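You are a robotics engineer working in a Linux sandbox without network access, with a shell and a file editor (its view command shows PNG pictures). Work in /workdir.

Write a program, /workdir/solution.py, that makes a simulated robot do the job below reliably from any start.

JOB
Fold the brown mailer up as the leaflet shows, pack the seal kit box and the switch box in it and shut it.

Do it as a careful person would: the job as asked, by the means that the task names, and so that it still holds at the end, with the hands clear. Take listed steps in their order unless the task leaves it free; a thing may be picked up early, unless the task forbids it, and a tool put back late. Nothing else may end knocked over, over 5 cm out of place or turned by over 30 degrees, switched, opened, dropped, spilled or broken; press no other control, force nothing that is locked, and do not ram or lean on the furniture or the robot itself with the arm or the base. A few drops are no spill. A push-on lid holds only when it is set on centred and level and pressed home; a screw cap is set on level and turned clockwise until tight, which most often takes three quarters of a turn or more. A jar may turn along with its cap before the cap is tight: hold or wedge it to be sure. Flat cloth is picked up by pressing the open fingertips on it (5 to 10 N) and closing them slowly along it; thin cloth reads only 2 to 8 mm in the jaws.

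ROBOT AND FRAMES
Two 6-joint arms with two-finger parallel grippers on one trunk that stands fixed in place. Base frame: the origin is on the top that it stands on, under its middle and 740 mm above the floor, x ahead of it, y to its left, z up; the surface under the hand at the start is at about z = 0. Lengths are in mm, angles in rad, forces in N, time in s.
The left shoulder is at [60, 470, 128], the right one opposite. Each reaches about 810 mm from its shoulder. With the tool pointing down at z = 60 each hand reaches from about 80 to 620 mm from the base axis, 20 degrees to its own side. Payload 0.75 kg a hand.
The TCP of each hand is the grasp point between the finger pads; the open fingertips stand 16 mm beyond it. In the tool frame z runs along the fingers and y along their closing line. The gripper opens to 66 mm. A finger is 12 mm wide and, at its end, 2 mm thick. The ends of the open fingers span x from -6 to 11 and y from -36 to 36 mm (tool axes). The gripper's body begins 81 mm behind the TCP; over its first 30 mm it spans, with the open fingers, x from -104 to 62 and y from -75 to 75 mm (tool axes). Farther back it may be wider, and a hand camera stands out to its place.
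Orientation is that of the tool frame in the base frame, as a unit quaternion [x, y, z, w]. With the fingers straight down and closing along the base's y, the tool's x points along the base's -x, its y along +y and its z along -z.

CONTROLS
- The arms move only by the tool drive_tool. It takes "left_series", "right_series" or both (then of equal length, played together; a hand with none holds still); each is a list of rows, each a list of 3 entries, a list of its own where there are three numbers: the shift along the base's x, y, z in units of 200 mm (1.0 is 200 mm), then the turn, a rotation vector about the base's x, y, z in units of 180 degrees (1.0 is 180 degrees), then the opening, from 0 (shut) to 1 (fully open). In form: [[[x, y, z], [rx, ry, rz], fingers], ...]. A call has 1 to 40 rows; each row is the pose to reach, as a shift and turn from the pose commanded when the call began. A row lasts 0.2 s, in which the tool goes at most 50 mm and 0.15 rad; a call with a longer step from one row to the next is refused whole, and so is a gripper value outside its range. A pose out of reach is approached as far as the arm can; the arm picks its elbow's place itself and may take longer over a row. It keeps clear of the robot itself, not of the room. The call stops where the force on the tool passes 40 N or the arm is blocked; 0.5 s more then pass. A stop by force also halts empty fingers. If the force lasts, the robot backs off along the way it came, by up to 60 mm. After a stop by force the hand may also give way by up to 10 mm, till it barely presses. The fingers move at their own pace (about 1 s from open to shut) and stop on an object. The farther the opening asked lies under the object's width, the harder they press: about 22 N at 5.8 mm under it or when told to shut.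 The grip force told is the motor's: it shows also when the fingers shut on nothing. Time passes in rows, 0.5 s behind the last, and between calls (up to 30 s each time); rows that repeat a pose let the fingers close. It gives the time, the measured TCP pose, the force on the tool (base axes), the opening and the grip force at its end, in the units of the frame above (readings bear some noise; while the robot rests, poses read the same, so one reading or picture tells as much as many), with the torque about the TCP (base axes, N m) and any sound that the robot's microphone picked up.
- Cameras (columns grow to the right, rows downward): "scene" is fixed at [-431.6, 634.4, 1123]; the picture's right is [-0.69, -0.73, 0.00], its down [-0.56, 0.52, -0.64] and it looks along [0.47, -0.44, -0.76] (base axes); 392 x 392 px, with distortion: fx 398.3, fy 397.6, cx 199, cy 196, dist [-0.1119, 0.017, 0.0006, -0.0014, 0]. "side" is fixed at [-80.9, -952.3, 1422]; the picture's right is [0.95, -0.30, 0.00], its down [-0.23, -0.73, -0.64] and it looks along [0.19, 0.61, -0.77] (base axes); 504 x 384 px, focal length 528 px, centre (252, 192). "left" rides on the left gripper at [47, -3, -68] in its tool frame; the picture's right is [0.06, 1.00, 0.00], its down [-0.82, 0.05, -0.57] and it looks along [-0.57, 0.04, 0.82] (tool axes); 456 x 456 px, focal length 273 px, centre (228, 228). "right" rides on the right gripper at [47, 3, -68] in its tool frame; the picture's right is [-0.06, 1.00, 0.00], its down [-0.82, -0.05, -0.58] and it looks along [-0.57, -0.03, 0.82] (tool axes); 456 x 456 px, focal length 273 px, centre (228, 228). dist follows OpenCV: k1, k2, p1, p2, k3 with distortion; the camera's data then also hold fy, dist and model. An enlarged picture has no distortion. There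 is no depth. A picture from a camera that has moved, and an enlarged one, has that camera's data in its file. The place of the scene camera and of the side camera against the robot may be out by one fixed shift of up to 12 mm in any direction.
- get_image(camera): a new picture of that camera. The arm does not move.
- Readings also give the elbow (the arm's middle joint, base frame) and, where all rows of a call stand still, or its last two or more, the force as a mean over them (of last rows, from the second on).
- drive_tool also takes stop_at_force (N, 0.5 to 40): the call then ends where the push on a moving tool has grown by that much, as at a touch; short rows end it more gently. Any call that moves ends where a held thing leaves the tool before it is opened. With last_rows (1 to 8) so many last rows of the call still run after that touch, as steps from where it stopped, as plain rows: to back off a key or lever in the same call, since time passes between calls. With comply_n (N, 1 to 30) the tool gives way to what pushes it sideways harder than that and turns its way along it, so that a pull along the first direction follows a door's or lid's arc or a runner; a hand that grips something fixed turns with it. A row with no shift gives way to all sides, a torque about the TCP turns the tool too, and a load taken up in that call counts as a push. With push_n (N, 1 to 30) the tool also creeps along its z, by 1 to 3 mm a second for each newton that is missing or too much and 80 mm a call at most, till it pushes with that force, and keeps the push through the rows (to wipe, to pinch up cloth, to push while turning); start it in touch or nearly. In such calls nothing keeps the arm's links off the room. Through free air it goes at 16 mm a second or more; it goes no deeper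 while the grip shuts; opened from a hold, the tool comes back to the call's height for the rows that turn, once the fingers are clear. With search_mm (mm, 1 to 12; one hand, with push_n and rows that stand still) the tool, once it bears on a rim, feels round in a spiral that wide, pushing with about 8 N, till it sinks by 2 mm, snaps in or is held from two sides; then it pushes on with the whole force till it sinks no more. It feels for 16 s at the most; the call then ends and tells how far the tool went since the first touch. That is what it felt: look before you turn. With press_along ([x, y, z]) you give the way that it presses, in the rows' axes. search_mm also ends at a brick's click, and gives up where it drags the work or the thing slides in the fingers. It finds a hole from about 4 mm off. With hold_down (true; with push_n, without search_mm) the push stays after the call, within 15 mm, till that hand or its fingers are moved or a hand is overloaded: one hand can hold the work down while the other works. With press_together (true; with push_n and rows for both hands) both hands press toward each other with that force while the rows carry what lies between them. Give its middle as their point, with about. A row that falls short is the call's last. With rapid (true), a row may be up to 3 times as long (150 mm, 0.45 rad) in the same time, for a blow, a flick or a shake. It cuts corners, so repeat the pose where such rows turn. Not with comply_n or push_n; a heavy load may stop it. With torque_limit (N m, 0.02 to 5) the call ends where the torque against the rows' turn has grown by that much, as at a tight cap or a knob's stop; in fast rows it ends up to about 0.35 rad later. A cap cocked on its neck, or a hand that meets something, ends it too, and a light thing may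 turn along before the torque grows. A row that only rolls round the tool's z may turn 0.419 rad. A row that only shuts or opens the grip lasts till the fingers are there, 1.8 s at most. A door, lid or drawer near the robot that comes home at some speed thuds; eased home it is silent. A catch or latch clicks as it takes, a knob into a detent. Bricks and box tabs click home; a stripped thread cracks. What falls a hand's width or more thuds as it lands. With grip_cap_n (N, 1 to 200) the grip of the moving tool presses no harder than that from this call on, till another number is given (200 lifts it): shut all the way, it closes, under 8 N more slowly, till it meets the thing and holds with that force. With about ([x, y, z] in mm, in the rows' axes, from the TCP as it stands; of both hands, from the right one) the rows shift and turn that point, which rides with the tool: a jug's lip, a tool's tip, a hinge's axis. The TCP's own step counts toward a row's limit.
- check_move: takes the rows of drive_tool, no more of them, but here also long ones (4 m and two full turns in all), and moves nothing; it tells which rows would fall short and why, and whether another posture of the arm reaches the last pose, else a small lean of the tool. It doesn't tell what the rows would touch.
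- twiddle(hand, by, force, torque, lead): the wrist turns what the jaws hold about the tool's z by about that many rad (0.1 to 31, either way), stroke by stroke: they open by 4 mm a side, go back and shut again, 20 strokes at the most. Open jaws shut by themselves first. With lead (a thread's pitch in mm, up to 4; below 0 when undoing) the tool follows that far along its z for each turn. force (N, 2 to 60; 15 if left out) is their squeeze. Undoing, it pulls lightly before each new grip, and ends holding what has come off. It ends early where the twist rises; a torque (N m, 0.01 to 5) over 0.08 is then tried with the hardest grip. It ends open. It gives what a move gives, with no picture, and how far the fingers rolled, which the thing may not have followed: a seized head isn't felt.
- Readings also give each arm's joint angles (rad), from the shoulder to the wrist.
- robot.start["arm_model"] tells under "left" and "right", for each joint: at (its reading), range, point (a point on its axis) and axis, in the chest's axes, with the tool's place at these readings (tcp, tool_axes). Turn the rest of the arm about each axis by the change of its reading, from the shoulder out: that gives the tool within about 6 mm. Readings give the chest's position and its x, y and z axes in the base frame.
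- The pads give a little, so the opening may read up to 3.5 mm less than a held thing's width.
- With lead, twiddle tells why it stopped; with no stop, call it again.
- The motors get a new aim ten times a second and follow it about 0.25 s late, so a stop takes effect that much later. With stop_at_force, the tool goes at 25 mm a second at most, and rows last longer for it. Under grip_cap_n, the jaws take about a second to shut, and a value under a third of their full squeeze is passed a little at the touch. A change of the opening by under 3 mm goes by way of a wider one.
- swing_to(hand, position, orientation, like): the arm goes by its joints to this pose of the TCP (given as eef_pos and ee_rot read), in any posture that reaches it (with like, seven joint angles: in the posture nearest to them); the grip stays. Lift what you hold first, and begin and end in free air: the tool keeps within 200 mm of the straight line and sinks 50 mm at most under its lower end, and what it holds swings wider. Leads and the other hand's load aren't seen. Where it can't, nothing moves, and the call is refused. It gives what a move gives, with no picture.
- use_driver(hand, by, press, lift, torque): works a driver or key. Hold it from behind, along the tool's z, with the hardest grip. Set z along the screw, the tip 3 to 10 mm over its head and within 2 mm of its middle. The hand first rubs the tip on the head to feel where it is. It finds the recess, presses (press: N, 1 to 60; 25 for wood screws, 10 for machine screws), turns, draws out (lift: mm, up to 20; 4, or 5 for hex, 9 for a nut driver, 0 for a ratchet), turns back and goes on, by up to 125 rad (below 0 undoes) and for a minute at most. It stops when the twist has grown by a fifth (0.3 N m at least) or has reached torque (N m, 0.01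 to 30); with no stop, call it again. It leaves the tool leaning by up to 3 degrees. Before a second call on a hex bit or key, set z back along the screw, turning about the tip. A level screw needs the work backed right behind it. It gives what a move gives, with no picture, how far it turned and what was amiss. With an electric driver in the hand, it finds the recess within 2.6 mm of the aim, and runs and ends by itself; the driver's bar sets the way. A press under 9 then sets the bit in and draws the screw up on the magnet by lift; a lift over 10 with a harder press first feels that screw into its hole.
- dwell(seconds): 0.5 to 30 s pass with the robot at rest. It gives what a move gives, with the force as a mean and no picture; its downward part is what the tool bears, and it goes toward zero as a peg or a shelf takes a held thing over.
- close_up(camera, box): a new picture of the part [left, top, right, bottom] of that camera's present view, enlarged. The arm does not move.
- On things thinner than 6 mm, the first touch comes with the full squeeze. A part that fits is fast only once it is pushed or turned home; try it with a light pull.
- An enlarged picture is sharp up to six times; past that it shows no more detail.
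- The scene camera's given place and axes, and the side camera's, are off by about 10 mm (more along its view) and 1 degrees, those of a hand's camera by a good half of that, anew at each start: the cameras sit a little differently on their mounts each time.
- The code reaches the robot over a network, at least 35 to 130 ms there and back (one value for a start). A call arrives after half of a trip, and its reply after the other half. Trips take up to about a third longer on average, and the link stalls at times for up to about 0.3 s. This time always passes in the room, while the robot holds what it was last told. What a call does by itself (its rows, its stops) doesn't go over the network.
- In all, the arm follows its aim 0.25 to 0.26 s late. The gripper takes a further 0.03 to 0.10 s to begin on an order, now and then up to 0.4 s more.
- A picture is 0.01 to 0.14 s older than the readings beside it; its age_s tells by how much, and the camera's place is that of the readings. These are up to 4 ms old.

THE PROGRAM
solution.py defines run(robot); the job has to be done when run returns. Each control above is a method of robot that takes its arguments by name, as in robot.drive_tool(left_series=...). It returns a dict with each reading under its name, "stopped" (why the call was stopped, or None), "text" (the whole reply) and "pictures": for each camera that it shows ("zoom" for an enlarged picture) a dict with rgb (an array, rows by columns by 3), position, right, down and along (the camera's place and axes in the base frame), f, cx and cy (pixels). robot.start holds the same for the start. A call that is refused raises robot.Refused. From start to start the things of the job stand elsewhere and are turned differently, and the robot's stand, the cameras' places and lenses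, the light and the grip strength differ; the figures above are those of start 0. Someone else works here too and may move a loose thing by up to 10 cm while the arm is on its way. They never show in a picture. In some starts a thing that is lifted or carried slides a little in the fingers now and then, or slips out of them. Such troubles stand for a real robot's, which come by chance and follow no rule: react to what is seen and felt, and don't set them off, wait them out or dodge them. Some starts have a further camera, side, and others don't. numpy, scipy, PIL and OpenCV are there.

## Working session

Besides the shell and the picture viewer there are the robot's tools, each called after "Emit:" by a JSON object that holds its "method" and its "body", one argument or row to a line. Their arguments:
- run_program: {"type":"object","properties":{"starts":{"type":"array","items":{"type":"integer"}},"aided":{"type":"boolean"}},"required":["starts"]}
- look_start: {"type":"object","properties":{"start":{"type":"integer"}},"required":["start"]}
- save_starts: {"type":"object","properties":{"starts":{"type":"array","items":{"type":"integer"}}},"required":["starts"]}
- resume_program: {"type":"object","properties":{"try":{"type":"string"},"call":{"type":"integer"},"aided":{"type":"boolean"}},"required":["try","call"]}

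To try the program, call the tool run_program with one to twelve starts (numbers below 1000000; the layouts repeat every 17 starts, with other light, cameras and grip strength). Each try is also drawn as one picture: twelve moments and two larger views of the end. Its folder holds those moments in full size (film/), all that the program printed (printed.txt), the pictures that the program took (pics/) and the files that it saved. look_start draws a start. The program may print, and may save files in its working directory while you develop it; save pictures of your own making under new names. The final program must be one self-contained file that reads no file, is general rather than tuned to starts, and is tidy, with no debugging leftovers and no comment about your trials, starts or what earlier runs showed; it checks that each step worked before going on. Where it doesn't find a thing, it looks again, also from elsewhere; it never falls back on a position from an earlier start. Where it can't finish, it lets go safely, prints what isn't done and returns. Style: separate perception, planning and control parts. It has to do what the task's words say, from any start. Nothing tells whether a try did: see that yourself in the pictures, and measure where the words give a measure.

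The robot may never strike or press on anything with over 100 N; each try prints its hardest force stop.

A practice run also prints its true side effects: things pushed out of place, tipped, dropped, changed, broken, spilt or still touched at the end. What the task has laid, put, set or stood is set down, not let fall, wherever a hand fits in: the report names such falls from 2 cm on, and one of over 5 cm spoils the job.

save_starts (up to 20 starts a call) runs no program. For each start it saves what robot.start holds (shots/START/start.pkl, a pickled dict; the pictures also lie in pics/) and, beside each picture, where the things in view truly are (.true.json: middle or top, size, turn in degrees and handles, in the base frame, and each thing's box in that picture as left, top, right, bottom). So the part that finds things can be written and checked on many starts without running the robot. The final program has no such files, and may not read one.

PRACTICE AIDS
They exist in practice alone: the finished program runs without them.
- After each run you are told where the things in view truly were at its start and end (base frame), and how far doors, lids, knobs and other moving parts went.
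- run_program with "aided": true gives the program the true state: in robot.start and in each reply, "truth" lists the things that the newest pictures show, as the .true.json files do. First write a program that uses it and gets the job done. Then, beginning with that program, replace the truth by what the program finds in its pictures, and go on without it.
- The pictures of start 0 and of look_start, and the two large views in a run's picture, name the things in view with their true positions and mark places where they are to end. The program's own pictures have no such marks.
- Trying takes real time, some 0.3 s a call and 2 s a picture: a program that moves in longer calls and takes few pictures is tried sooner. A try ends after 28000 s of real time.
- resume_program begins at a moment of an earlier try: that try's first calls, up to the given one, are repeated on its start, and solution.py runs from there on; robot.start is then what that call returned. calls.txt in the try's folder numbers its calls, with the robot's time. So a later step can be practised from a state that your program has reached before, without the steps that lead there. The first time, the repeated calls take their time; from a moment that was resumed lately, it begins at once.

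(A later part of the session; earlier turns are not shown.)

```bash
cd /workdir && cat src/10_geometry.py src/20_mailer.py src/30_arm.py
```

```text
"""Fold a roll-end mailer, pack two boxes in it and shut it.

Parts, in order: geometry and models, planning, control, perception, the job.
Lengths are in mm. Angles are in degrees, except for joint angles (rad).
"""
import re
from collections import Counter, namedtuple
from copy import copy
from functools import partial
from itertools import product

import cv2
import numpy as np
from scipy.ndimage import distance_transform_edt, map_coordinates
from scipy.optimize import least_squares
from scipy.spatial import ConvexHull, cKDTree
from scipy.spatial.transform import Rotation

# =============================================================== geometry

UP = np.array([0.0, 0.0, 1.0])
SIGN = {'left': 1.0, 'right': -1.0}
OTHER = {'left': 'right', 'right': 'left'}
END = {'back': 1.0, 'front': -1.0}


class Mishap(Exception):
    """A step did not go as planned; it may be tried again after a new look."""


class Cramped(Mishap):
    """A hand has no room, or no reach, for what it is to do."""


class Refusal(Mishap):
    """The robot would not make a move."""


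class Unfinished(Exception):
    """A step could not be done, even after several tries."""


def unit(v):
    v = np.asarray(v, float)
    return v / np.linalg.norm(v)


def sin(a):
    return np.sin(np.radians(a))


def cos(a):
    return np.cos(np.radians(a))


def wrapped(a, period=360.0):
    return (a + period / 2) % period - period / 2


def rotvec(R):
    return cv2.Rodrigues(R)[0].ravel()


def rotation(v):
    return cv2.Rodrigues(np.asarray(v, float))[0]


def rot_y(a):
    c, s = np.cos(a), np.sin(a)
    return np.array([[c, 0, s], [0, 1, 0], [-s, 0, c]])


def rot_z(a):
    c, s = np.cos(a), np.sin(a)
    return np.array([[c, -s, 0], [s, c, 0], [0, 0, 1]])


def yawed(degrees):
    return rot_z(np.radians(degrees))


def aim(body, x):
    """Tool axes with the gripper's body lying toward `body` and its x axis near `x`."""
    z = -unit(body)
    x = unit(np.asarray(x, float) - z * (z @ x))
    return np.column_stack([x, np.cross(z, x), z])


def tween(keys, step):
    """The key tuples with others put between them, no two more than `step` apart."""
    keys = np.array(keys, float)
    out = [keys[0]]
    for a, b in zip(keys, keys[1:]):
        n = max(1, int(np.ceil(np.abs(b - a).max() / step)))
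        out += [a + (b - a) * k / n for k in range(1, n + 1)]
    return out


def cuboid(x, y, z):
    return np.array(list(product(x, y, z)), float)


def surface_points(corners, spacing):
    """Points that cover the convex hull of the corners."""
    corners = np.array(corners, float)
    points = []
    for a, b, c in corners[ConvexHull(corners).simplices]:
        n = int(max(np.linalg.norm(e) for e in (b - a, c - a, c - b)) / spacing) + 1
        points += [a + (b - a) * i / n + (c - a) * j / n for i in range(n + 1) for j in range(n + 1 - i)]
    points = np.array(points)
    _, keep = np.unique(np.round(points / (0.7 * spacing)), axis=0, return_index=True)
    return np.vstack([points[keep], corners])


# =============================================================== the mailer
# Its frame: u runs from the front wall toward the lid, v to the left, w up.

CARD = 3.0
WALL_U, EAR_V, LID_U, TUCK_U, WING_V = 61.5, 95.0, 129.5, 249.0, 87.0
OUTER_V, TOP_V, INNER_V, EAR_EDGE_V = 98.3, 166.3, 173.2, 152.0
Panel = namedtuple('Panel', 'parent outward crease outline')


def rectangle(u0, u1, v0, v1):
    return [(u0, v0), (u1, v0), (u1, v1), (u0, v1)]


def mirrored(outline, su, sv):
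    return [(su * u, sv * v) for u, v in outline]


def symmetric(half):
    return half + mirrored(half[::-1], 1, -1)


def cut_panels():
    """The panels of the blank as they lie when it is flat; parents come first."""
    wing = [(132.5, 87), (133, 91), (138, 103), (146, 114.5), (157, 126), (170, 137), (184, 145.4),
            (222, 145.4), (242.5, 87)]
    ear = [(65, 95), (65, 149), (67, 152), (112, 152), (126, 128), (127, 95)]
    inner = [(57, INNER_V), (57, 239), (44, 239), (43, 242), (23, 242), (22, 239)]
    panels = {
        'base': Panel(None, None, 0, rectangle(-WALL_U, WALL_U, -OUTER_V, OUTER_V)),
        'back': Panel('base', (1, 0), WALL_U, rectangle(WALL_U, LID_U, -EAR_V, EAR_V)),
        'lid': Panel('back', (1, 0), LID_U, rectangle(LID_U, TUCK_U, -WING_V, WING_V)),
        'tuck': Panel('lid', (1, 0), TUCK_U,
                      symmetric([(310, 64), (308, 72), (301, 79.5), (292, 82.3), (TUCK_U, 82.3)])),
        'front': Panel('base', (-1, 0), WALL_U, symmetric([(-WALL_U, 95), (-129, 95), (-129, 10), (-122, 7)])),
    }
    for side, s in SIGN.items():
        panels[f'{side} wing'] = Panel('lid', (0, s), WING_V, mirrored(wing, 1, s))
        for end, e in END.items():
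            panels[f'{side} {end} ear'] = Panel(end, (0, s), EAR_V, mirrored(ear, e, s))
        panels[f'{side} outer'] = Panel('base', (0, s), OUTER_V, rectangle(-WALL_U, WALL_U, s * OUTER_V, s * TOP_V))
        panels[f'{side} top'] = Panel(f'{side} outer', (0, s), TOP_V, rectangle(-57.5, 57.5, s * TOP_V, s * INNER_V))
        panels[f'{side} inner'] = Panel(f'{side} top', (0, s), INNER_V,
                                        mirrored(inner, 1, s) + mirrored(inner[::-1], -1, s))
    return panels


PANELS = cut_panels()
CREASES = [name for name in PANELS if name != 'base']


class Mailer:
    """One state of the mailer: where its base lies and how far each crease is folded."""

    def __init__(self, x, y, yaw, angles=None):
        self.x, self.y, self.yaw = float(x), float(y), float(yaw)
        self.angles = {name: float((angles or {}).get(name, 0.0)) for name in CREASES}
        self.axes = yawed(yaw)
        self._frames = {'base': (self.axes, np.array([self.x, self.y, 0.0]))}

    def __getitem__(self, crease):
        return self.angles[crease]

    def bent(self, angles):
        return Mailer(self.x, self.y, self.yaw, {**self.angles, **angles})

    def placed(self, x, y, yaw):
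        return Mailer(x, y, yaw, self.angles)

    def frame(self, name):
        """Rotation and shift that take a panel from the flat blank to where it is."""
        if name not in self._frames:
            panel = PANELS[name]
            du, dv = panel.outward
            fold = rotation(np.array([dv, -du, 0.0]) * np.radians(self.angles[name]))
            hinge = np.array([du * panel.crease, dv * panel.crease, CARD / 2])
            R, t = self.frame(panel.parent)
            self._frames[name] = (R @ fold, t + R @ (hinge - fold @ hinge))
        return self._frames[name]

    def point(self, name, u, v, w=CARD / 2):
        R, t = self.frame(name)
        return t + R @ (u, v, w)

    def at(self, u, v, w):
        return self.point('base', u, v, w)

    def local(self, points):
        """Places in the mailer's own frame."""
        return (np.asarray(points) - self.at(0, 0, 0)) @ self.axes

    def sliding_to(self, place, step=20.0):
        """The mailer at even steps on its way to a place (x, y, yaw)."""
        move = np.array([place[0] - self.x, place[1] - self.y, wrapped(place[2] - self.yaw)])
        return [self.placed(*((self.x, self.y, self.yaw) + part / (1, 1, 4))) for part in tween([(0, 0, 0), move * (1, 1, 4)], step)]

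    def swivelling(self, pivot, turn, step=8.0):
        """The mailer at even steps as it turns by an angle about its point (u, v)."""
        centre = self.at(*pivot, 0)
        return [self.placed(*(centre - yawed(self.yaw + part) @ (*pivot, 0))[:2], wrapped(self.yaw + part))
                for (part,) in tween([[0], [turn]], step)]


SIDE_PARTS = ('inner', 'top', 'outer', 'back ear', 'front ear')


def is_rolled(mailer, side):
    """A side wall stays upright by itself only when its tabs hold it."""
    return mailer[f'{side} outer'] > 80


def locked(mailer):
    """The creases that rolled side walls hold at right angles."""
    return [f'{side} {part}' for side in SIGN if is_rolled(mailer, side) for part in SIDE_PARTS]


def squared(mailer):
    return mailer.bent(dict.fromkeys(locked(mailer), 90))


# =============================================================== the arms

JOINT_LOW = np.array([-3.054, -1.815, 0.035, -3.054, -1.8326, -3.054])
JOINT_HIGH = np.array([3.054, 1.2217, 3.1067, 3.054, 2.199, 3.054])
UPPER_ARM, FOREARM, WRIST_TO_TCP = np.array([59.55, 0.0, 300.0]), 300.0, 199.7
FULL_GAP = 66.0
TIP = np.array([2.5, 0.0, 16.0])
Way = namedtuple('Way', 'P R gap mailer')


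def way(place, R, gap, mailer=None, point=TIP):
    """A waypoint that puts a point of the tool at a place, with the mailer as it should then be."""
    return Way(np.asarray(place, float) - R @ point, R, float(gap), mailer)


def shifted(w, shift):
    return w._replace(P=w.P + shift)


def backed(w, distance):
    return shifted(w, -distance * w.R[:, 2])


def between(a, b, share):
    """A waypoint on the straight way from a to b."""
    return b._replace(P=a.P + share * (b.P - a.P), R=rotation(share * rotvec(b.R @ a.R.T)) @ a.R)


def fingertip(gap, side):
    """The inner edge of the end of one finger, in the tool frame."""
    return TIP + (0.0, side * gap / 2, 0.0)


def shoulder(hand):
    return np.array([60.0, 470.0 * SIGN[hand], 128.0])


def linkage(hand, q):
    """TCP, tool axes, a point on each joint's axis, and those axes, for the drawn geometry."""
    s = -SIGN[hand]
    base = rot_z(s * q[0])
    upper = base @ rot_y(q[1])
    fore = upper @ rot_y(q[2])
    rolled = fore @ rot_z(s * q[3])
    pitched = rolled @ rot_y(q[4])
    tool = pitched @ rot_z(s * q[5])
    start = shoulder(hand)
    elbow = start + upper @ UPPER_ARM
    wrist = elbow + fore[:, 2] * FOREARM
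    axes = np.array([s * UP, base[:, 1], base[:, 1], s * fore[:, 2], rolled[:, 1], s * pitched[:, 2]])
    return wrist + tool[:, 2] * WRIST_TO_TCP, tool, np.array([start, start, elbow, wrist, wrist, wrist]), axes


def reach_wrist(hand, wrist):
    """The first three joints that put the wrist at a place, or None."""
    offset = wrist - shoulder(hand)
    radius, upper = np.hypot(*offset[:2]), np.linalg.norm(UPPER_ARM)
    c = (offset @ offset - upper ** 2 - FOREARM ** 2) / (2 * upper * FOREARM)
    if abs(c) > 1:
        return None
    bend, kink = np.arccos(c), np.arctan2(UPPER_ARM[0], UPPER_ARM[2])
    pitch = np.arctan2(radius, offset[2]) - np.arctan2(FOREARM * np.sin(bend), upper + FOREARM * c)
    return np.array([-SIGN[hand] * np.arctan2(offset[1], offset[0]), pitch - kink, bend + kink])


def solve_joints(hand, P, R, flipped):
    """Joint angles for a pose, with the wrist bent one way or the other; None if out of reach."""
    s = -SIGN[hand]
    q = reach_wrist(hand, P - R[:, 2] * WRIST_TO_TCP)
    if q is None:
        return None
    M = (rot_z(s * q[0]) @ rot_y(q[1] + q[2])).T @ R
    roll, pitch, spin = np.arctan2(M[1, 2], M[0, 2]), np.arccos(np.clip(M[2, 2], -1, 1)), np.arctan2(M[2, 1], -M[2, 0])
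    if flipped:
        roll, pitch, spin = roll - np.copysign(np.pi, roll), -pitch, spin - np.copysign(np.pi, spin)
    return np.array([*q, s * roll, pitch, s * spin])


class Arm:
    """One arm as it truly is: the errors of its readings, and how its joints sag and stick.

    `errors` holds six joint offsets, the turn and shift of the hand camera on its mount,
    and the turn and shift of the arm's foot.
    """
    GIVE = 1 / np.array([130.0, 490.0, 600.0, 42.0, 100.0, 20.0])
    SAG = np.radians([0, 0.21, 0.118, 0.4, 0.35, 0])
    STICK = np.radians([0.2, 0.6, 0.3, 0.2, 0.28, 0.28])
    STICK_PER_LOAD = np.radians([0, 0.082, 0.08, 0, 0, 0])

    def __init__(self, hand):
        self.hand = hand
        self.errors = np.zeros(18)
        self.foot = shoulder(hand) * (1, 1, 0)
        self.q = np.zeros(6)
        self.heading = np.zeros(6)
        self.bias = np.zeros(6)
        self.push = np.zeros(3)
        self.gap = FULL_GAP
        self.commanded = None

    def pose(self, q, errors=None):
        e = self.errors if errors is None else errors
        P, R = linkage(self.hand, q + e[:6])[:2]
        tilt = rotation(e[12:15])
        return self.foot + tilt @ (P - self.foot) + e[15:18], tilt @ R

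    def joints(self, P, R, flipped):
        e = self.errors
        tilt = rotation(e[12:15])
        q = solve_joints(self.hand, tilt.T @ (P - e[15:18] - self.foot) + self.foot, tilt.T @ R, flipped)
        return None if q is None else q - e[:6]

    def weight_torques(self, q):
        _, R, points, axes = linkage(self.hand, q)
        start, elbow, wrist = points[[0, 2, 3]]
        masses = [(0.79, start + (elbow - start) * 0.7, 1), (0.32, elbow + (wrist - elbow) * 0.35, 2),
                  (0.41, elbow + (wrist - elbow) * 0.84, 3), (0.115, wrist + R[:, 2] * 47, 4),
                  (0.42, wrist + R @ (-34, 0, 95), 5), (0.18, wrist + R[:, 2] * 145, 5)]
        torques = np.zeros(6)
        for mass, centre, last in masses:
            moments = np.cross((centre - points) / 1000, (0, 0, -9.81 * mass))
            torques[:last + 1] += (axes * moments).sum(1)[:last + 1]
        return torques

    def order_for(self, q):
        """The joint command that brings the joints to q next, and makes the tip push as asked."""
        P, R, points, axes = linkage(self.hand, q + self.errors[:6])
        bias = (axes * np.cross((P + R @ TIP - points) / 1000, self.push)).sum(1) * self.GIVE
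        self.heading = np.clip(self.heading + (q + bias - self.q - self.bias) / np.radians(0.08), -1, 1)
        self.q, self.bias = q, bias
        weight = self.weight_torques(q)
        return q - self.SAG * weight + self.heading * (self.STICK + self.STICK_PER_LOAD * np.abs(weight)) + bias

    def rest_at(self, q):
        self.q, self.heading, self.bias, self.push = q, np.zeros(6), np.zeros(6), np.zeros(3)
        self.commanded = self.order_for(q)
```

```bash
cd /workdir && cat src/40_planner.py src/50_motion.py
```

```text
# =============================================================== planning

def finger_corners(gap, side):
    return np.array([(2.5 + a * min(6 + 0.305 * d, 27), side * (gap / 2 + y), 16 - d)
                     for d in (0, 70, 90) for a in (-1, 1) for y in (0.087 * d, 2 + 0.4 * d)])


HAND_PARTS = [cuboid((-28, 28), (-75, 75), (-81, -111)), cuboid((35, 66), (-20, 20), (-60, -100)),
              cuboid((-110, -20), (-25, 25), (-81, -150)), cuboid((-35, 35), (-35, 35), (-111, -215))]
HAND_POINTS = np.vstack([surface_points(part, 14) for part in HAND_PARTS])
FINGER_POINTS = surface_points(finger_corners(0, 1), 9)
MAST_RADIUS, MAST_FOOT, LINK_RADIUS, SHOULDER_RADIUS = 25.0, 50.0, 38.0, 105.0
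Plan = namedtuple('Plan', 'hand flipped margin option')


def outline_distances(outline, origin=400):
    picture = np.ones((2 * origin, 2 * origin), np.uint8)
    cv2.fillPoly(picture, [np.round(np.array(outline)[:, ::-1] + origin).astype(np.int32)], 0)
    return distance_transform_edt(picture).astype(np.float32)


PANEL_DISTANCES = {name: outline_distances(panel.outline) for name, panel in PANELS.items()}


def panel_distance(mailer, name, points):
    R, t = mailer.frame(name)
    local = (points - t) @ R
    index = np.clip(np.round(local[:, :2]).astype(int) + 400, 0, 799)
    beside = PANEL_DISTANCES[name][index[:, 0], index[:, 1]]
    return np.hypot(beside, np.maximum(np.abs(local[:, 2] - CARD / 2) - CARD, 0))


def hand_points(P, R, gap):
    """Points on the gripper's body, and points on its fingers."""
    finger = FINGER_POINTS + (0, gap / 2, 0)
    return P + HAND_POINTS @ R.T, P + np.vstack([finger, finger * (1, -1, 1)]) @ R.T


def link_points(hand, q):
    start, elbow, wrist = linkage(hand, q)[2][[0, 2, 3]]
    return np.vstack([np.linspace(start, elbow, 8)[3:], np.linspace(elbow, wrist, 10)])


class Planner:
    """Rates hand paths by their room from joint limits, the robot, the mailer and other things."""

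    def __init__(self, arms, table=None):
        self.arms = arms
        self.table = table

    def other_arm(self, hand):
        arm = self.arms[OTHER[hand]]
        return (cKDTree(np.vstack(hand_points(*arm.pose(arm.q), arm.gap))[::2]),
                cKDTree(link_points(arm.hand, arm.q)))

    def room(self, hand, q, gap, mailer, touched=(), other=None):
        """Distances (mm) from the arm to all that it must keep off; the fingers may touch some panels."""
        body, fingers = hand_points(*self.arms[hand].pose(q), gap)
        whole, links = np.vstack([body, fingers]), link_points(hand, q)
        from_mast = np.hypot(whole[:, 0], whole[:, 1]) - np.where(whole[:, 2] < 100, MAST_FOOT, MAST_RADIUS)
        from_shoulder = np.hypot(whole[:, 0] - 60, np.abs(whole[:, 1]) - 470) + np.maximum(whole[:, 2] - 220, 0)
        room = {'table': body[:, 2].min() if 'base' in touched else whole[:, 2].min(),
                'mast': min(from_mast.min(), np.hypot(links[:, 0], links[:, 1]).min() - MAST_RADIUS - LINK_RADIUS) - 8,
                'shoulder': min(from_shoulder.min() - SHOULDER_RADIUS, (2.7 - q[2]) * 100)}
        if self.table is not None:
            room['things'] = min(self.table.room(body if 'things' in touched else whole),
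                                 self.table.room(links) - LINK_RADIUS)
        if other is not None:
            sparse = whole[::3]
            room['other arm'] = min(other[0].query(sparse, distance_upper_bound=150)[0].min(),
                                    other[0].query(links, distance_upper_bound=150)[0].min() - LINK_RADIUS,
                                    other[1].query(sparse, distance_upper_bound=150)[0].min() - LINK_RADIUS, 100) - 10
        for name in CREASES if mailer is not None else ():
            R, t = mailer.frame(name)
            if R[2, 2] > 0.998 and abs(mailer.point(name, *PANELS[name].outline[0])[2]) < 6:
                continue
            distance = panel_distance(mailer, name, body if name in touched else whole)
            room[name] = distance.min() - 0.5 * np.count_nonzero(distance == 0)
        return room

    def margins(self, hand, ways, flipped, touched=(), other=None):
        """The least room of each kind along a path, with the joints' room reckoned in mm too."""
        least, before, halved = {}, None, ways[:1]
        for a, b in zip(ways, ways[1:]):
            halved += [between(a, b, 0.5), b] if np.trace(b.R @ a.R.T) < 1 else [b]
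        for w in halved:
            q = self.arms[hand].joints(w.P, w.R, flipped)
            if q is None or (before is not None and np.abs(q - before).max() > 2.5):
                return {'reach': -100.0}
            before = q
            room = self.room(hand, q, w.gap, w.mailer, ('base', *touched), other)
            spare = min((q - JOINT_LOW).min(), (JOINT_HIGH - q).min()) - 0.03
            room['joints'] = min(100 * spare, 400 * spare, 100 * (q[2] - 0.53))
            room['wrist'] = (abs(q[4]) - 0.18) * 80
            for kind, value in room.items():
                least[kind] = min(least.get(kind, np.inf), value)
        return least

    @staticmethod
    def soft_least(margins):
        values = np.minimum(list(margins.values()), 40.0)
        return -5.0 * np.log(np.exp(-values / 5.0).sum())

    def choose(self, options, path_of, touched=(), beside_other=False):
        """The best of the options. Each begins with a hand; path_of(*option) gives its waypoints."""
        best = None
        for option in options:
            hand, ways = option[0], path_of(*option)
            other = self.other_arm(hand) if beside_other else None
            for flipped in (False, True):
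                margin = self.soft_least(self.margins(hand, ways, flipped, touched, other))
                if best is None or margin > best.margin:
                    best = Plan(hand, flipped, margin, option)
        return best

    def raised(self, hand, q, height, radius=None, bearing=None):
        """q with the wrist moved up to a height, and drawn in or round if asked."""
        offset = linkage(hand, q)[2][3] - shoulder(hand)
        up = max(offset[2], height - shoulder(hand)[2])
        out = min(np.hypot(*offset[:2]), 470.0, np.sqrt(max(575 ** 2 - up ** 2, 0))) if radius is None else radius
        angle = np.arctan2(offset[1], offset[0]) if bearing is None else -SIGN[hand] * bearing
        wrist = shoulder(hand) + (out * np.cos(angle), out * np.sin(angle), up)
        first = reach_wrist(hand, wrist)
        return q if first is None else np.r_[first, q[3:]]

    def backed_off(self, hand, q):
        """q with the hand drawn back along its own length, if the arm can do that."""
        P, R = linkage(hand, q)[:2]
        back = solve_joints(hand, P - 70 * R[:, 2], R, q[4] < 0)
        fits = back is not None and np.abs(back - q).max() < 0.6 and (back > JOINT_LOW).all() and (back < JOINT_HIGH).all()
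        return back if fits else q

    def routes(self, hand, start, goal):
        """Ways from one posture to another, the plainest first, each a list of postures with the goal last."""
        for first, last in ((start, goal), (self.backed_off(hand, start), self.backed_off(hand, goal))):
            detours = [[]]
            for height in (340, 440, 520):
                a, b = self.raised(hand, first, height), self.raised(hand, last, height)
                detours += [[a], [b], [a, b]]
            for bearing in (0.4, -0.1):
                c, d = (self.raised(hand, q, 480, 330, bearing) for q in (first, last))
                detours += [[c, d], [self.raised(hand, first, 480), c, d, self.raised(hand, last, 480)]]
            for detour in detours:
                route = [start, first, *detour, last, goal]
                yield [b for a, b in zip(route, route[1:]) if np.abs(b - a).max() > 1e-3]

    def route(self, hand, goal, gap, mailer, touched=()):
        """Postures to swing through that keep the arm clear; only near its ends may the way be tight."""
        start, other = self.arms[hand].q, self.other_arm(hand)

        def clearance(q):
            return min(self.room(hand, q, gap, mailer, touched, other).values())

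        ends = [(q, clearance(q) - 3) for q in (start, goal)]
        best = (-np.inf, None)
        for route in self.routes(hand, start, goal):
            spare = np.inf
            for q in tween([start, *route], 0.08)[1:-1]:
                wanted = min(25.0, *(room + 40 * np.abs(q - end).max() for end, room in ends))
                spare = min(spare, clearance(q) - wanted)
                if spare <= best[0]:
                    break
            if spare >= 0:
                return route
            if spare > best[0]:
                best = (spare, route)
        if best[0] < -20:
            raise Cramped(f'no clear way for the {hand} arm')
        return best[1]


# =============================================================== control

def is_direct(hand, start, goal):
    """Whether the tool keeps near its straight line as the joints turn evenly."""
    path = np.array([linkage(hand, q)[0] for q in np.linspace(start, goal, 9)])
    bulge = np.linalg.norm(path - np.linspace(path[0], path[-1], 9), axis=1).max()
    return bulge < 150 and path[:, 2].min() > min(path[0, 2], path[-1, 2]) - 35


class Rig:
    """Moves the arms along waypoints given in the true base frame."""

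    def __init__(self, robot):
        self.robot = robot
        self.reading = robot.start
        self.arms = {hand: Arm(hand) for hand in SIGN}
        self.planner = Planner(self.arms)
        self.heard = ''
        self.adrift = set(SIGN)
        for hand, arm in self.arms.items():
            arm.rest_at(self.joints(hand))

    def joints(self, hand):
        return np.array(self.reading[f'{hand}_joint angles'])[[0, 1, 3, 4, 5, 6]]

    def gap(self, hand):
        return self.reading[f'{hand}_finger_gap']

    def here(self, hand):
        arm = self.arms[hand]
        return Way(*arm.pose(arm.q), arm.gap, None)

    def call(self, control, hands=(), loose=False, **arguments):
        """One call to the robot. With `loose`, card that slips from the fingers is no mishap."""
        try:
            self.reading = getattr(self.robot, control)(**arguments)
        except self.robot.Refused as refusal:
            self.give_up(hands, Refusal(f'{control} was refused: {refusal}'))
        self.heard += self.reading['text']
        stopped = self.reading['stopped']
        if stopped:
            self.adrift = set(SIGN)
        if stopped and not (loose and 'left the tool' in stopped):
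            self.give_up(hands, Mishap(stopped))
        if 'out of reach' in self.reading['text']:
            self.give_up(hands, Cramped('a pose was out of reach'))

    def give_up(self, hands, mishap):
        for hand in hands:
            self.arms[hand].rest_at(self.joints(hand))
            self.adrift.add(hand)
        raise mishap

    def order(self, hand, joints, loose=False):
        """Command a posture outright. This also gives an arm a known command again after a stop."""
        P, R = linkage(hand, joints)[:2]
        self.arms[hand].commanded = joints
        self.adrift.discard(hand)
        self.call('swing_to', [hand], loose, hand=hand, position=P.tolist(),
                  orientation=Rotation.from_matrix(R).as_quat().tolist(), like=[*joints[:2], 0.0, *joints[2:]])

    def wait(self, seconds):
        for _ in range(-(-seconds // 30)):
            self.call('dwell', seconds=min(seconds, 30))

    def swing(self, hand, goal):
        """Joint-space move, in pieces that the robot accepts."""
        arm = self.arms[hand]
        for _ in range(10):
            for share in (1.0, 0.65, 0.5, 0.35, 0.2, 0.1):
                q = arm.q + share * (goal - arm.q)
                if is_direct(hand, arm.q, q) and (share in (1.0, 0.1) or abs(q[4]) > 0.3):
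                    try:
                        self.order(hand, arm.order_for(q))
                    except Refusal:
                        continue
                    if share == 1.0:
                        return
                    break
        raise Mishap(f'the {hand} arm cannot swing to its goal')

    def travel(self, hand, w, flipped, mailer, touched=()):
        """Through free air to a waypoint; the grip stays as it is."""
        goal = self.arms[hand].joints(w.P, w.R, flipped)
        if goal is None:
            raise Cramped('a pose is out of reach')
        self.travel_to(hand, goal, mailer, touched)

    def travel_to(self, hand, goal, mailer, touched=()):
        if np.abs(goal - self.arms[hand].q).max() > 0.01:
            for q in self.planner.route(hand, goal, self.arms[hand].gap, mailer, touched):
                self.swing(hand, q)

    def follow(self, hand, ways, step=20.0, turn=7.0, hold=0, **options):
        """Along straight lines through the waypoints, by at most `step` mm and `turn` degrees a row."""
        arm = self.arms[hand]
        flipped = arm.q[4] + arm.errors[4] < 0
        last, q, targets = self.here(hand), arm.q, []
        for w in ways:
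            goal = arm.joints(w.P, w.R, flipped)
            if goal is None:
                raise Cramped('a pose is out of reach')
            spin = np.degrees(np.linalg.norm(rotvec(w.R @ last.R.T)))
            n = int(max(np.linalg.norm(w.P - last.P) / step, spin / turn, np.abs(goal - q).max() / 0.2) - 1e-3) + 1
            targets += [(arm.joints(*between(last, w, k / n)[:2], flipped), w.gap) for k in range(1, n + 1)]
            last, q = w, goal
        if any(q is None for q, _ in targets):
            raise Cramped('a path leaves the reach of the arm')
        rows, q0 = [], arm.commanded
        for q, gap in targets + targets[-1:] * hold:
            q = arm.order_for(q)
            (P0, R0), (P, R) = linkage(hand, q0)[:2], linkage(hand, q)[:2]
            n = int(max(np.linalg.norm(P - P0) / 46, np.linalg.norm(rotvec(R @ R0.T)) / 0.14)) + 1
            rows += [(q0 + (q - q0) * k / n, gap) for k in range(1, n + 1)]
            q0 = q
        self.play(hand, rows, **options)

    def play(self, hand, rows, **options):
        """Send postures and openings to an arm; after a harmless stop, go on from the row that it ended in."""
        arm = self.arms[hand]
        while rows:
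            for stopped in (OTHER[hand], hand) * 3:
                if stopped in self.adrift:
                    self.order(stopped, self.arms[stopped].commanded, loose=True)
            (P0, R0), series = linkage(hand, arm.commanded)[:2], []
            for q, arm.gap in rows[:20]:
                P, R = linkage(hand, q)[:2]
                series.append([((P - P0) / 200).tolist(), (rotvec(R @ R0.T) / np.pi).tolist(), arm.gap / FULL_GAP])
            self.call('drive_tool', [hand], **{f'{hand}_series': series}, **options)
            row = re.search(r'row (\d+)', self.reading['stopped'] or '')
            played = int(row.group(1)) if row else len(series)
            arm.commanded, rows = rows[played - 1][0], rows[played - (played > 1 and bool(row)):]

    def grip(self, hand, gap, force=200):
        self.follow(hand, [self.here(hand)._replace(gap=gap)], hold=3, grip_cap_n=force, loose=True)

    def open(self, hand):
        if self.arms[hand].gap < FULL_GAP:
            self.grip(hand, FULL_GAP)

    def rise(self, hand, bearing):
        """Up out of everything's way, and round to a bearing from the shoulder (rad, inward)."""
        q = self.planner.raised(hand, self.arms[hand].q, 560)
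        high = self.planner.raised(hand, q, 560, 260, bearing)
        for goal in (q, np.r_[high[:3], 0.0, np.pi - 0.1 - high[1] - high[2], 0.0]):
            if np.abs(goal - self.arms[hand].q).max() > 0.05:
                self.swing(hand, goal)

    def press(self, hand, newtons):
        """From the next move on, the fingertips bear down with this force on what they touch."""
        self.arms[hand].push = -newtons * UP

    def drag(self, hand, ways, newtons):
        """Follow waypoints while the robot keeps the fingertips pressed down by feel."""
        self.follow(hand, ways, step=5, turn=2, push_n=newtons, press_along=(-UP).tolist())
        self.adrift.add(hand)

    def feel(self, hand, w, point):
        """Touch down at a waypoint; how much higher than planned a point of the tool came to rest."""
        self.follow(hand, [shifted(w, 6 * UP), shifted(w, 2 * UP)])
        self.press(hand, 10)
        self.follow(hand, [shifted(w, -UP)], hold=1)
        P, R = self.arms[hand].pose(self.joints(hand))
        self.press(hand, 0)
        self.follow(hand, [shifted(w, 7 * UP)])
        return (P + R @ point - w.P - w.R @ point)[2]
```

```bash
cd /workdir && cat src/60_vision.py
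```

```text
# =============================================================== perception

SLOTS = [rectangle(19.5 * e, 45.5 * e, 89 * s, 94.5 * s) for e in (1, -1) for s in (1, -1)]
BOX_SIZES = {'seal kit box': (100.0, 50.0, 20.0), 'switch box': (85.0, 45.0, 21.0)}
Box = namedtuple('Box', 'name x y yaw floor')
Matches = namedtuple('Matches', 'samples faces pixels normals weights score rims found')


def outline_samples(spacing):
    """Points along all panels' outlines: the panel's number, the place, and the way out of the panel."""
    rows = []
    for number, panel in enumerate(PANELS.values()):
        for outline, sense in [(panel.outline, 1)] + [(slot, -1) for slot in SLOTS if panel.parent is None]:
            corners = np.array(outline, np.float32)
            sense *= np.sign(cv2.contourArea(corners, oriented=True))
            for a, b in zip(corners, np.roll(corners, -1, 0)):
                count, out = int(np.linalg.norm(b - a) / spacing), sense * unit((b[1] - a[1], a[0] - b[0], 0))
                rows += [(number, *(a + (b - a) * (k + 0.5) / count), CARD / 2, *out) for k in range(count)]
    rows = np.array(rows)
    return rows[:, 0].astype(int), rows[:, 1:4], rows[:, 4:]


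def panel_masks():
    masks = np.array([distances == 0 for distances in PANEL_DISTANCES.values()])
    for (u0, v0), _, (u1, v1), _ in np.round(SLOTS).astype(int) + 400:
        masks[0, min(u0, u1):max(u0, u1), min(v0, v1):max(v0, v1)] = False
    return masks


EDGE_PANEL, EDGE_POINT, EDGE_OUT = outline_samples(4.5)
PANEL_MASKS = panel_masks()
FACE_SAMPLES = np.argwhere(PANEL_MASKS[:, ::14, 1::14]) * (1, 14, 14) - (0, 400, 399)


def panel_frames(mailer):
    R, t = zip(*map(mailer.frame, PANELS))
    return np.array(R), np.array(t)


def placed_points(frames, panels, points):
    return np.einsum('nij,nj->ni', frames[0][panels], points) + frames[1][panels]


def face_points(mailer):
    """Points spread over all panels."""
    flat = np.column_stack([FACE_SAMPLES[:, 1:], np.full(len(FACE_SAMPLES), CARD / 2)])
    return placed_points(panel_frames(mailer), FACE_SAMPLES[:, 0], flat)


def first_hits(frames, origin, through):
    """The first panel on each ray through a point, and how far along it is hit (1 is at the point)."""
    R, t = frames
    start = np.einsum('pj,pjk->pk', origin - t, R)[:, None]
    heading = (through - origin) @ R
    along = (CARD / 2 - start[..., 2]) / (heading[..., 2] + 1e-9)
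    u, v = (np.clip(start[..., k] + along * heading[..., k] + 400.5, 0, 799).astype(int) for k in (0, 1))
    along[~PANEL_MASKS[np.arange(len(R))[:, None], u, v] | (along < 0)] = np.inf
    return along.argmin(0), along.min(0)


def box_corners(box):
    length, width, height = BOX_SIZES[box.name]
    corners = cuboid((-length / 2, length / 2), (-width / 2, width / 2), (0, height))
    return corners @ yawed(box.yaw).T + (box.x, box.y, box.floor)


def sampled(picture, pixels, smooth=True):
    where = (pixels if pixels.ndim == 3 else pixels[:, None]).astype(np.float32) - 0.5
    values = cv2.remap(picture, where, None, cv2.INTER_LINEAR if smooth else cv2.INTER_NEAREST)
    return values.reshape(pixels.shape[:-1])


UNSEEN, TABLE, BROWN, ORANGE, BLUE, PALE, GLARE = range(7)
BOX_COLOURS = {'seal kit box': ORANGE, 'switch box': BLUE}


class View:
    """A picture, sorted by colour, with the pinhole camera that took it.

    The robot counts as UNSEEN. GLARE is overexposed, and may be card as well as something white.
    """

    def __init__(self, picture, position, axes):
        self.position, self.axes = position, axes
        self.f, self.centre = picture['f'], np.array([picture['cx'], picture['cy']])
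        r, g, b = cv2.split(cv2.GaussianBlur(picture['rgb'].astype(np.float32), (0, 0), 0.8))
        self.warmth, self.light = r - b, np.log(r + g + b + 15)
        red, yellow = (r - g) / (r + g + b + 15), (g - b) / (r + g + b + 15)
        self.tints = {ORANGE: red, BLUE: -red - yellow}
        self.kinds = np.full(r.shape, PALE, np.uint8)
        self.kinds[(yellow - red > 0.08) & (yellow > 0.012) & (red < -0.025) & (2 * g - r - b > 20)] = TABLE
        self.kinds[(r > 244) & (g > 240)] = GLARE
        self.kinds[(red > -0.003) & (r - b > 14) & ((yellow > 0.04) & (red + yellow > 0.06) | (r > 244) & (g - b > 16))] = BROWN
        ruddy = (yellow < 0.72 * red) | (red > np.where(r > 240, 0.08, 0.135))
        self.kinds[(red > 0.06) & (yellow > 0.25 * red) & ruddy] = ORANGE
        self.kinds[(red + yellow < -0.17) & ((b > 70) | (yellow < -0.1))] = BLUE
        dark = ((self.kinds == PALE) & (r + g + b < 390)).astype(np.uint8)
        dark = cv2.dilate(cv2.morphologyEx(dark, cv2.MORPH_OPEN, np.ones((7, 7))), np.ones((5, 5)))
        self.kinds[dark > 0] = UNSEEN

    def project(self, points):
        local = (points - self.position) @ self.axes
        return np.clip(self.centre + self.f * local[..., :2] / np.maximum(local[..., 2:], 1e-3), -9e3, 9e3)

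    def kinds_at(self, points):
        """What the picture shows at each of the points."""
        return sampled(self.kinds, self.project(points), smooth=False)

    def match(self, mailer, reach):
        """Pair the visible edges of a mailer with the nearest edges in the picture, up to `reach` pixels off.

        A rim is an edge with no card behind it; the others show as a change of shade.
        """
        frames = panel_frames(mailer)
        axes, points = frames[0][EDGE_PANEL], placed_points(frames, EDGE_PANEL, EDGE_POINT)
        out, up, sight = np.einsum('nij,nj->ni', axes, EDGE_OUT), axes[:, :, 2], points - self.position
        distance = np.linalg.norm(sight, axis=1)
        across = np.cross(sight, np.cross(up, out))
        across *= (np.sign((across * out).sum(1)) / np.linalg.norm(across, axis=1))[:, None]
        beside = points + across * (CARD / 2 + 2.5 * distance / self.f)[:, None]
        behind, depth = first_hits(frames, self.position, beside)
        gap, rim = (depth - 1) * distance, np.isinf(depth)
        level = (np.abs((frames[0][behind, :, 2] * up).sum(1)) > 0.85) & (np.abs(gap) < 25)
        seen = ((first_hits(frames, self.position, points)[1] - 1) * distance > -4) & ~level & (gap > -15)
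        faces = -np.sign((sight * up).sum(1)) * np.where((sight * out).sum(1) < 0, CARD / 6, CARD / 2)
        pixels = self.project(points + up * faces[:, None])
        seen &= sampled(self.kinds, pixels, smooth=False) != UNSEEN
        samples = np.flatnonzero(seen)
        if not len(samples):
            return Matches(samples, samples, np.zeros((0, 2)), np.zeros((0, 2)), samples, 0.0, samples, samples)
        pixels, rim = pixels[seen], rim[seen]
        along = (self.project(points + np.cross(up, out)) - self.project(points))[seen]
        normals = along[:, ::-1] * (1, -1) / (np.linalg.norm(along, axis=1) + 1e-9)[:, None]
        normals *= np.sign(((self.project(beside) - self.project(points))[seen] * normals).sum(1))[:, None]
        offsets, strength = self.steps(pixels, normals, rim, reach)
        found = strength > 0.25
        astray = np.isin(sampled(self.kinds, pixels - normals * (reach + 1), smooth=False), (TABLE, PALE))
        gain = strength * np.exp(-(offsets / reach) ** 2)
        score = (np.where(rim, gain - 0.4, 0.6 * gain - 0.15) - 0.6 * (astray & ~found)).sum()
        return Matches(samples[found], faces[seen][found], (pixels + normals * offsets[:, None])[found], normals[found],
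                       (strength * np.where(rim, 1.0, 0.3))[found], score, samples[rim], samples[rim & found])

    def steps(self, pixels, normals, rim, reach):
        """The offset and strength (0 to 1) of the likeliest edge on a short line across each pixel."""
        offsets = np.arange(-reach - 3, reach + 4)
        lines = pixels[:, None] + normals[:, None] * offsets[:, None]
        kinds = sampled(self.kinds, lines + normals[:, None] / 2, smooth=False)
        warmth, light = sampled(self.warmth, lines), sampled(self.light, lines)
        fall = np.where(rim[:, None], (warmth[:, 1:-3] - warmth[:, 3:-1]) / 26,
                        np.abs(light[:, 1:-3] - light[:, 3:-1]) / 0.22)
        before, here, after = fall[:, :-2], fall[:, 1:-1], fall[:, 2:]
        inside, outside = kinds[:, :-6], kinds[:, 5:-1]
        fits = (((inside == BROWN) | (inside == GLARE)) & (outside != UNSEEN)
                & (((outside != BROWN) == rim[:, None]) | (outside == GLARE)))
        peaks = np.where(fits & (here >= before) & (here >= after), here, 0.0)
        offsets = offsets[3:-3] + 0.5 * (before - after) / np.minimum(before - 2 * here + after, -1e-6)
        best = (np.minimum(peaks, 1.5) * np.exp(-np.minimum(offsets / reach, 9) ** 2)).argmax(1)
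        rows = np.arange(len(best))
        return np.clip(offsets[rows, best], -reach, reach), np.minimum(peaks[rows, best], 1.0)

    def misses(self, frames, matches):
        """How far (pixels) each matched edge lies from its partner in the picture."""
        points = EDGE_POINT[matches.samples] + np.outer(matches.faces, UP)
        pixels = self.project(placed_points(frames, EDGE_PANEL[matches.samples], points))
        return ((pixels - matches.pixels) * matches.normals).sum(1)

    def align(self, mailer, slack):
        """Move the camera till the flat blank fits; how well that is known, or None if it does not fit."""
        seen, real = face_points(locate(mailer, [self], 70, 9)), face_points(mailer)
        shown = self.kinds_at(seen) != UNSEEN
        if np.count_nonzero(shown) < 40:
            return None
        rays = [(points[shown] - self.position) / np.linalg.norm(points[shown] - self.position, axis=1)[:, None]
                for points in (real, seen)]
        self.axes = axes = Rotation.align_vectors(*rays)[0].as_matrix() @ self.axes
        frames, position = panel_frames(mailer), self.position
        spread, x = np.repeat([0.08, slack], 3), np.zeros(6)

        def misses(x):
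            self.axes, self.position = rotation(x[:3]) @ axes, position + x[3:]
            return self.misses(frames, matches)

        for reach in (16, 12, 8, 6, 4, 3, 2):
            matches = self.match(mailer, reach)
            x, information = settle(misses, matches.weights, x, np.zeros(6), spread, reach / 3)
            close = np.count_nonzero(np.abs(misses(x)) < 1)
        return information if close > max(60, 0.5 * len(matches.rims)) else None


def settle(misses, weights, x, mean, spread, scale, rounds=2):
    """Robust least squares for x, whose entries may stray from their mean by about their spread.

    Misses well over `scale` hardly count. Gives x and its information matrix.
    """
    for _ in range(rounds):
        r = misses(x)
        J = np.column_stack([(misses(x + step) - r) * 1e3 for step in np.diag(spread / 1e3)])
        w = weights / (1 + (r / scale) ** 2) ** 2 / scale ** 2
        information = J.T @ (J * w[:, None]) + np.eye(len(x))
        x = x - spread * np.linalg.solve(information, J.T @ (w * r) + (x - mean) / spread)
    return x, information / np.outer(spread, spread)


def sheet(x, y, z):
    return np.stack(np.broadcast_arrays(x[:, None], y[None, :], z), axis=-1)


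def locate(mailer, views, shift, turn, cell=5.0):
    """The place, within a shift and turn, where the mailer covers most card and least else."""
    points, n = face_points(mailer.placed(0, 0, 0)), int(shift / cell)
    margin = int(np.hypot(points[:, 0], points[:, 1]).max() / cell) + 2
    offsets, levels = np.arange(-n - margin, n + margin + 1) * cell, np.round(points[:, 2] / 8).astype(int)
    votes = np.array([0, -1, 1, 0, 0, -1, 0.1], np.float32)
    layers = {k: sum(votes[view.kinds_at(sheet(mailer.x + offsets, mailer.y + offsets, 8.0 * k + 1))] for view in views)
              for k in set(levels)}
    best = (-np.inf,)
    for yaw in mailer.yaw + np.arange(-turn, turn + 1, 3.0):
        cells = np.round(points @ yawed(yaw).T / cell).astype(int) + margin
        score = sum(layers[k][i:i + 2 * n + 1, j:j + 2 * n + 1] for k, (i, j, _) in zip(levels, cells))
        i, j = np.unravel_index(score.argmax(), score.shape)
        best = max(best, (score[i, j], mailer.x + (i - n) * cell, mailer.y + (j - n) * cell, wrapped(yaw)))
    return mailer.placed(*best[1:])


def refined(mailer, views, reaches):
    """The nearest state of the mailer whose edges lie on those in the pictures."""
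    def state(x):
        return Mailer(*x[:3], dict(zip(CREASES, x[3:])))

    def misses(x):
        frames = panel_frames(state(x))
        sunk = np.minimum(placed_points(frames, EDGE_PANEL[::4], EDGE_POINT[::4])[:, 2] - CARD / 2, 0)
        return np.concatenate([view.misses(frames, m) for view, m in zip(views, matches)] + [0.3 * sunk])

    mean = x = np.array([mailer.x, mailer.y, mailer.yaw] + [mailer[name] for name in CREASES])
    spread = np.array([10.0, 10.0, 5.0] + [0.7 if name.endswith('top') else 2.0 for name in CREASES])
    for reach in reaches:
        matches = [view.match(state(x), reach) for view in views]
        weights = np.concatenate([m.weights for m in matches] + [np.full(len(EDGE_PANEL[::4]), 30.0)])
        x, _ = settle(misses, weights, x, mean, spread, reach / 2.5)
    return state(x)


def likeness(mailer, views, reach):
    return sum(view.match(mailer, reach).score for view in views)


def scanned(mailer, views, crease):
    """The mailer with one crease at the angle that fits the pictures best."""
    step = 3.0 if crease in ('back', 'lid') else 6.0
    angles = np.arange(0, 92 if crease.endswith('outer') else 136, step)
    states = [mailer] + [squared(mailer.bent({crease: angle})) for angle in angles]
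    return max(states, key=lambda state: likeness(state, views, 6) + 3 * (state is mailer))


def share_found(mailer, views):
    """The share of the mailer's rims that the pictures show where they should be."""
    matches = [view.match(mailer, 3) for view in views]
    return sum(len(m.found) for m in matches) / max(sum(len(m.rims) for m in matches), 60)


def fitted(guesses, views, doubtful):
    """The state of the mailer that the pictures show, sought from the best of some guesses.

    Creases that are nearly flat, or locked by a rolled wall, are taken to be just so unless seen otherwise.
    """
    def improved(state, creases, turn=33):
        state = squared(state.bent({name: 0 for name in CREASES if abs(state[name]) < 8}))
        state = squared(refined(locate(state, views, 120 + turn // 2, turn), views, (10, 6)))
        for crease in creases:
            if crease.endswith('outer') or crease not in locked(state):
                state = scanned(state, views, crease)
        return squared(refined(state, views, (6, 4, 3, 3)))

    def fit(state):
        return likeness(state, views, 4)

    best = max((improved(guess, doubtful) for guess in guesses), key=fit)
    if share_found(best, views) < 0.68:
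        best = max(best, *(improved(guess, doubtful, 180) for guess in guesses), key=fit)
    for _ in range(2):
        if share_found(best, views) < 0.68:
            best = max(best, improved(best, CREASES), key=fit)
    return best


def is_elsewhere(mailer, views):
    other = refined(locate(mailer, views, 120, 33), views, (10, 6, 4))
    far = np.hypot(other.x - mailer.x, other.y - mailer.y) > 14 or abs(wrapped(other.yaw - mailer.yaw)) > 7
    return far and share_found(other, views) > max(0.5, share_found(mailer, views) + 0.2)


def outline_of(view, box):
    """The box as the camera would see it, from 0 to 1."""
    picture = np.zeros(view.kinds.shape, np.uint8)
    corners = np.round((view.project(box_corners(box)) - 0.5) * 16).astype(np.int32)
    cv2.fillConvexPoly(picture, cv2.convexHull(corners), 255, cv2.LINE_AA, 4)
    return picture.astype(np.float32) / 255


def spot_box(name, views, cells, floor):
    """The cell over which the pictures show most of a box's colour, if any does."""
    kinds = np.array([view.kinds_at(cells + (floor + 18) * UP) for view in views])
    share = (kinds == BOX_COLOURS[name]).sum(0) / ((kinds != UNSEEN).sum(0) + 0.5)
    share = cv2.GaussianBlur(share.astype(np.float32), (0, 0), 20 / np.linalg.norm(cells[1, 0] - cells[0, 0]))
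    x, y, _ = cells[np.unravel_index(share.argmax(), share.shape)]
    return Box(name, x, y, 0.0, floor) if share.max() > 0.06 else None


def rim_contrast(view, box):
    """How much of the box's outline has more of its colour just inside than just outside."""
    corners, total = cv2.convexHull(view.project(box_corners(box)).astype(np.float32))[:, 0], 0.0
    for a, b in zip(corners, np.roll(corners, -1, 0)):
        length = min(np.linalg.norm(b - a), 2000)
        pixels, out = np.linspace(a, b, int(length / 2) + 2), (b - a)[::-1] * (1.2, -1.2) / (length + 1e-6)
        inside, outside = (sampled(view.tints[BOX_COLOURS[box.name]], pixels + k * out) for k in (-1, 1))
        total += (np.tanh((inside - outside) / 0.1) * (inside > 0.09)).mean() * length
    return total


def climbed(box, score, steps):
    for step in steps:
        box = max((box._replace(x=box.x + step * i, y=box.y + step * j, yaw=box.yaw + step * k)
                   for i, j, k in product((0, -1, 1), repeat=3)), key=score)
    return box


def hidden_by(mailer, view, height):
    """The pixels in which the mailer hides what lies at a height."""
    rows, columns = view.kinds.shape
    pixels = sheet(np.arange(2, columns, 4.0) - view.centre[0], np.arange(2, rows, 4.0) - view.centre[1], view.f)
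    rays = pixels.reshape(-1, 3) @ view.axes.T
    through = view.position + rays * (height - view.position[2]) / np.minimum(rays[:, 2:], -1)
    hidden = first_hits(panel_frames(mailer), view.position, through)[1] < 1
    return cv2.resize(hidden.reshape(pixels.shape[:2]).T.astype(np.uint8), (columns, rows)) > 0


def fit_box(guess, view, mailer):
    """The box near the guess whose outline best covers its colour, print and glare; None if there is none.

    Glare makes orange look brown, so brown hardly counts against an orange box.
    """
    colour = BOX_COLOURS[guess.name]
    votes = np.array([0, -1, -0.1 if colour == ORANGE else -1, -1, -1, 0.7, 0.7], np.float32)
    votes[colour] = 1
    votes = votes[view.kinds]
    votes[hidden_by(mailer, view, box_corners(guess)[:, 2].max()) & (view.kinds == BROWN)] = 0

    def cover(box):
        return float((outline_of(view, box) * votes).sum())

    def contrast(box):
        return rim_contrast(view, box)

    box = max((climbed(guess._replace(yaw=yaw), cover, (12, 12, 8, 8, 4, 4)) for yaw in range(0, 180, 30)), key=cover)
    box = climbed(box, cover, (4, 2, 2, 1))
    for _ in range(2):
        box = climbed(box, contrast, (1, 0.5))
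        box = max((box._replace(x=box.x + d * cos(box.yaw), y=box.y + d * sin(box.yaw)) for d in np.arange(-14, 14.1, 0.5)),
                  key=contrast)
    inside = (outline_of(view, box) > 0.5) & (votes != 0)
    return box if inside.any() and np.mean(votes[inside] == -1) < 0.2 and np.mean(view.kinds[inside] == colour) > 0.08 else None


class Table:
    """The table top and what stands on it, carved out of pictures: space is empty where table shows through it."""
    CELL, TALLEST = 10.0, 290.0
    CELLS = sheet(np.arange(-400, 850, CELL), np.arange(-850, 850, CELL), 0.0)

    def __init__(self, views, blank):
        empty = self.shows_table(views, self.CELLS) | self.near(face_points(blank), 25)
        self.top = np.zeros(empty.shape, np.uint8)
        solid = cv2.morphologyEx(empty.astype(np.uint8), cv2.MORPH_OPEN, np.ones((5, 5)))
        cv2.fillConvexPoly(self.top, cv2.convexHull(cv2.findNonZero(solid)), 1)
        robot = self.near([shoulder(hand) for hand in SIGN], 170) | self.near([(0, 0, 0)], 70)
        standing = cv2.morphologyEx((self.top & ~empty & ~robot).astype(np.uint8), cv2.MORPH_OPEN, np.ones((3, 3))) > 0
        self.heights = np.zeros(empty.shape)
        for z in np.arange(self.CELL, self.TALLEST + 1, self.CELL):
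            self.heights[standing] = z
            if standing.any():
                standing[standing] = ~self.shows_table(views, self.CELLS[standing] + z * UP)
        self.lean_leaflet_back(blank)
        self.boxes, self.distances = {}, None
        self.update()

    def lean_leaflet_back(self, blank):
        """The leaflet, by far the largest thing, leans back from its foot; the pictures cannot show that."""
        _, labels, stats, _ = cv2.connectedComponentsWithStats((self.heights > 0).astype(np.uint8))
        for label in 1 + np.flatnonzero(stats[1:, cv2.CC_STAT_AREA] > 500):
            cells = labels == label
            points = self.CELLS[cells] - blank.at(0, 0, 0)
            bearing = np.degrees(np.arctan2(*points.mean(0)[1::-1]))
            depths = [points @ yawed(bearing + turn)[:, 0] for turn in range(-45, 46)]
            depth = max((d - np.percentile(d, 1) for d in depths), key=lambda d: np.count_nonzero(d < 25))
            self.heights[cells] = np.minimum(self.heights[cells], 15 + 2.2 * np.maximum(depth, 0))

    @staticmethod
    def shows_table(views, points):
        return sum(view.kinds_at(points) == TABLE for view in views) > (len(views) > 12)

    def near(self, points, distance):
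        return cKDTree(np.array(points)[:, :2]).query(self.CELLS[..., :2])[0] < distance

    def under(self, box, margin):
        return self.near(surface_points(box_corners(box), 8), margin)

    def note(self, box):
        """A loose box lies here now."""
        self.heights[self.under(box, 35) & (self.heights < 100)] = 0
        self.boxes[box.name] = box
        self.update()

    def without(self, *names):
        table = copy(self)
        table.boxes = {name: box for name, box in self.boxes.items() if name not in names}
        table.update()
        return table

    def update(self):
        heights = self.heights.copy()
        for box in self.boxes.values():
            heights[self.under(box, 3)] = box_corners(box)[:, 2].max()
        levels = np.arange(0, self.TALLEST + 100, self.CELL)
        self.distances = distance_transform_edt(levels >= heights[..., None]).astype(np.float32) * self.CELL

    def index(self, points):
        return ((points - self.CELLS[0, 0]) / self.CELL).T

    def room(self, points):
        """The least distance from the points to a thing on the table."""
        distances = map_coordinates(self.distances, self.index(points), order=1, mode='nearest')
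        return distances.min() - self.CELL / 2 - 0.5 * np.count_nonzero(distances < 2)

    def carries(self, points):
        """Whether the table top lies under all the points."""
        return map_coordinates(self.top, self.index(points)[:2], order=0).all()
```

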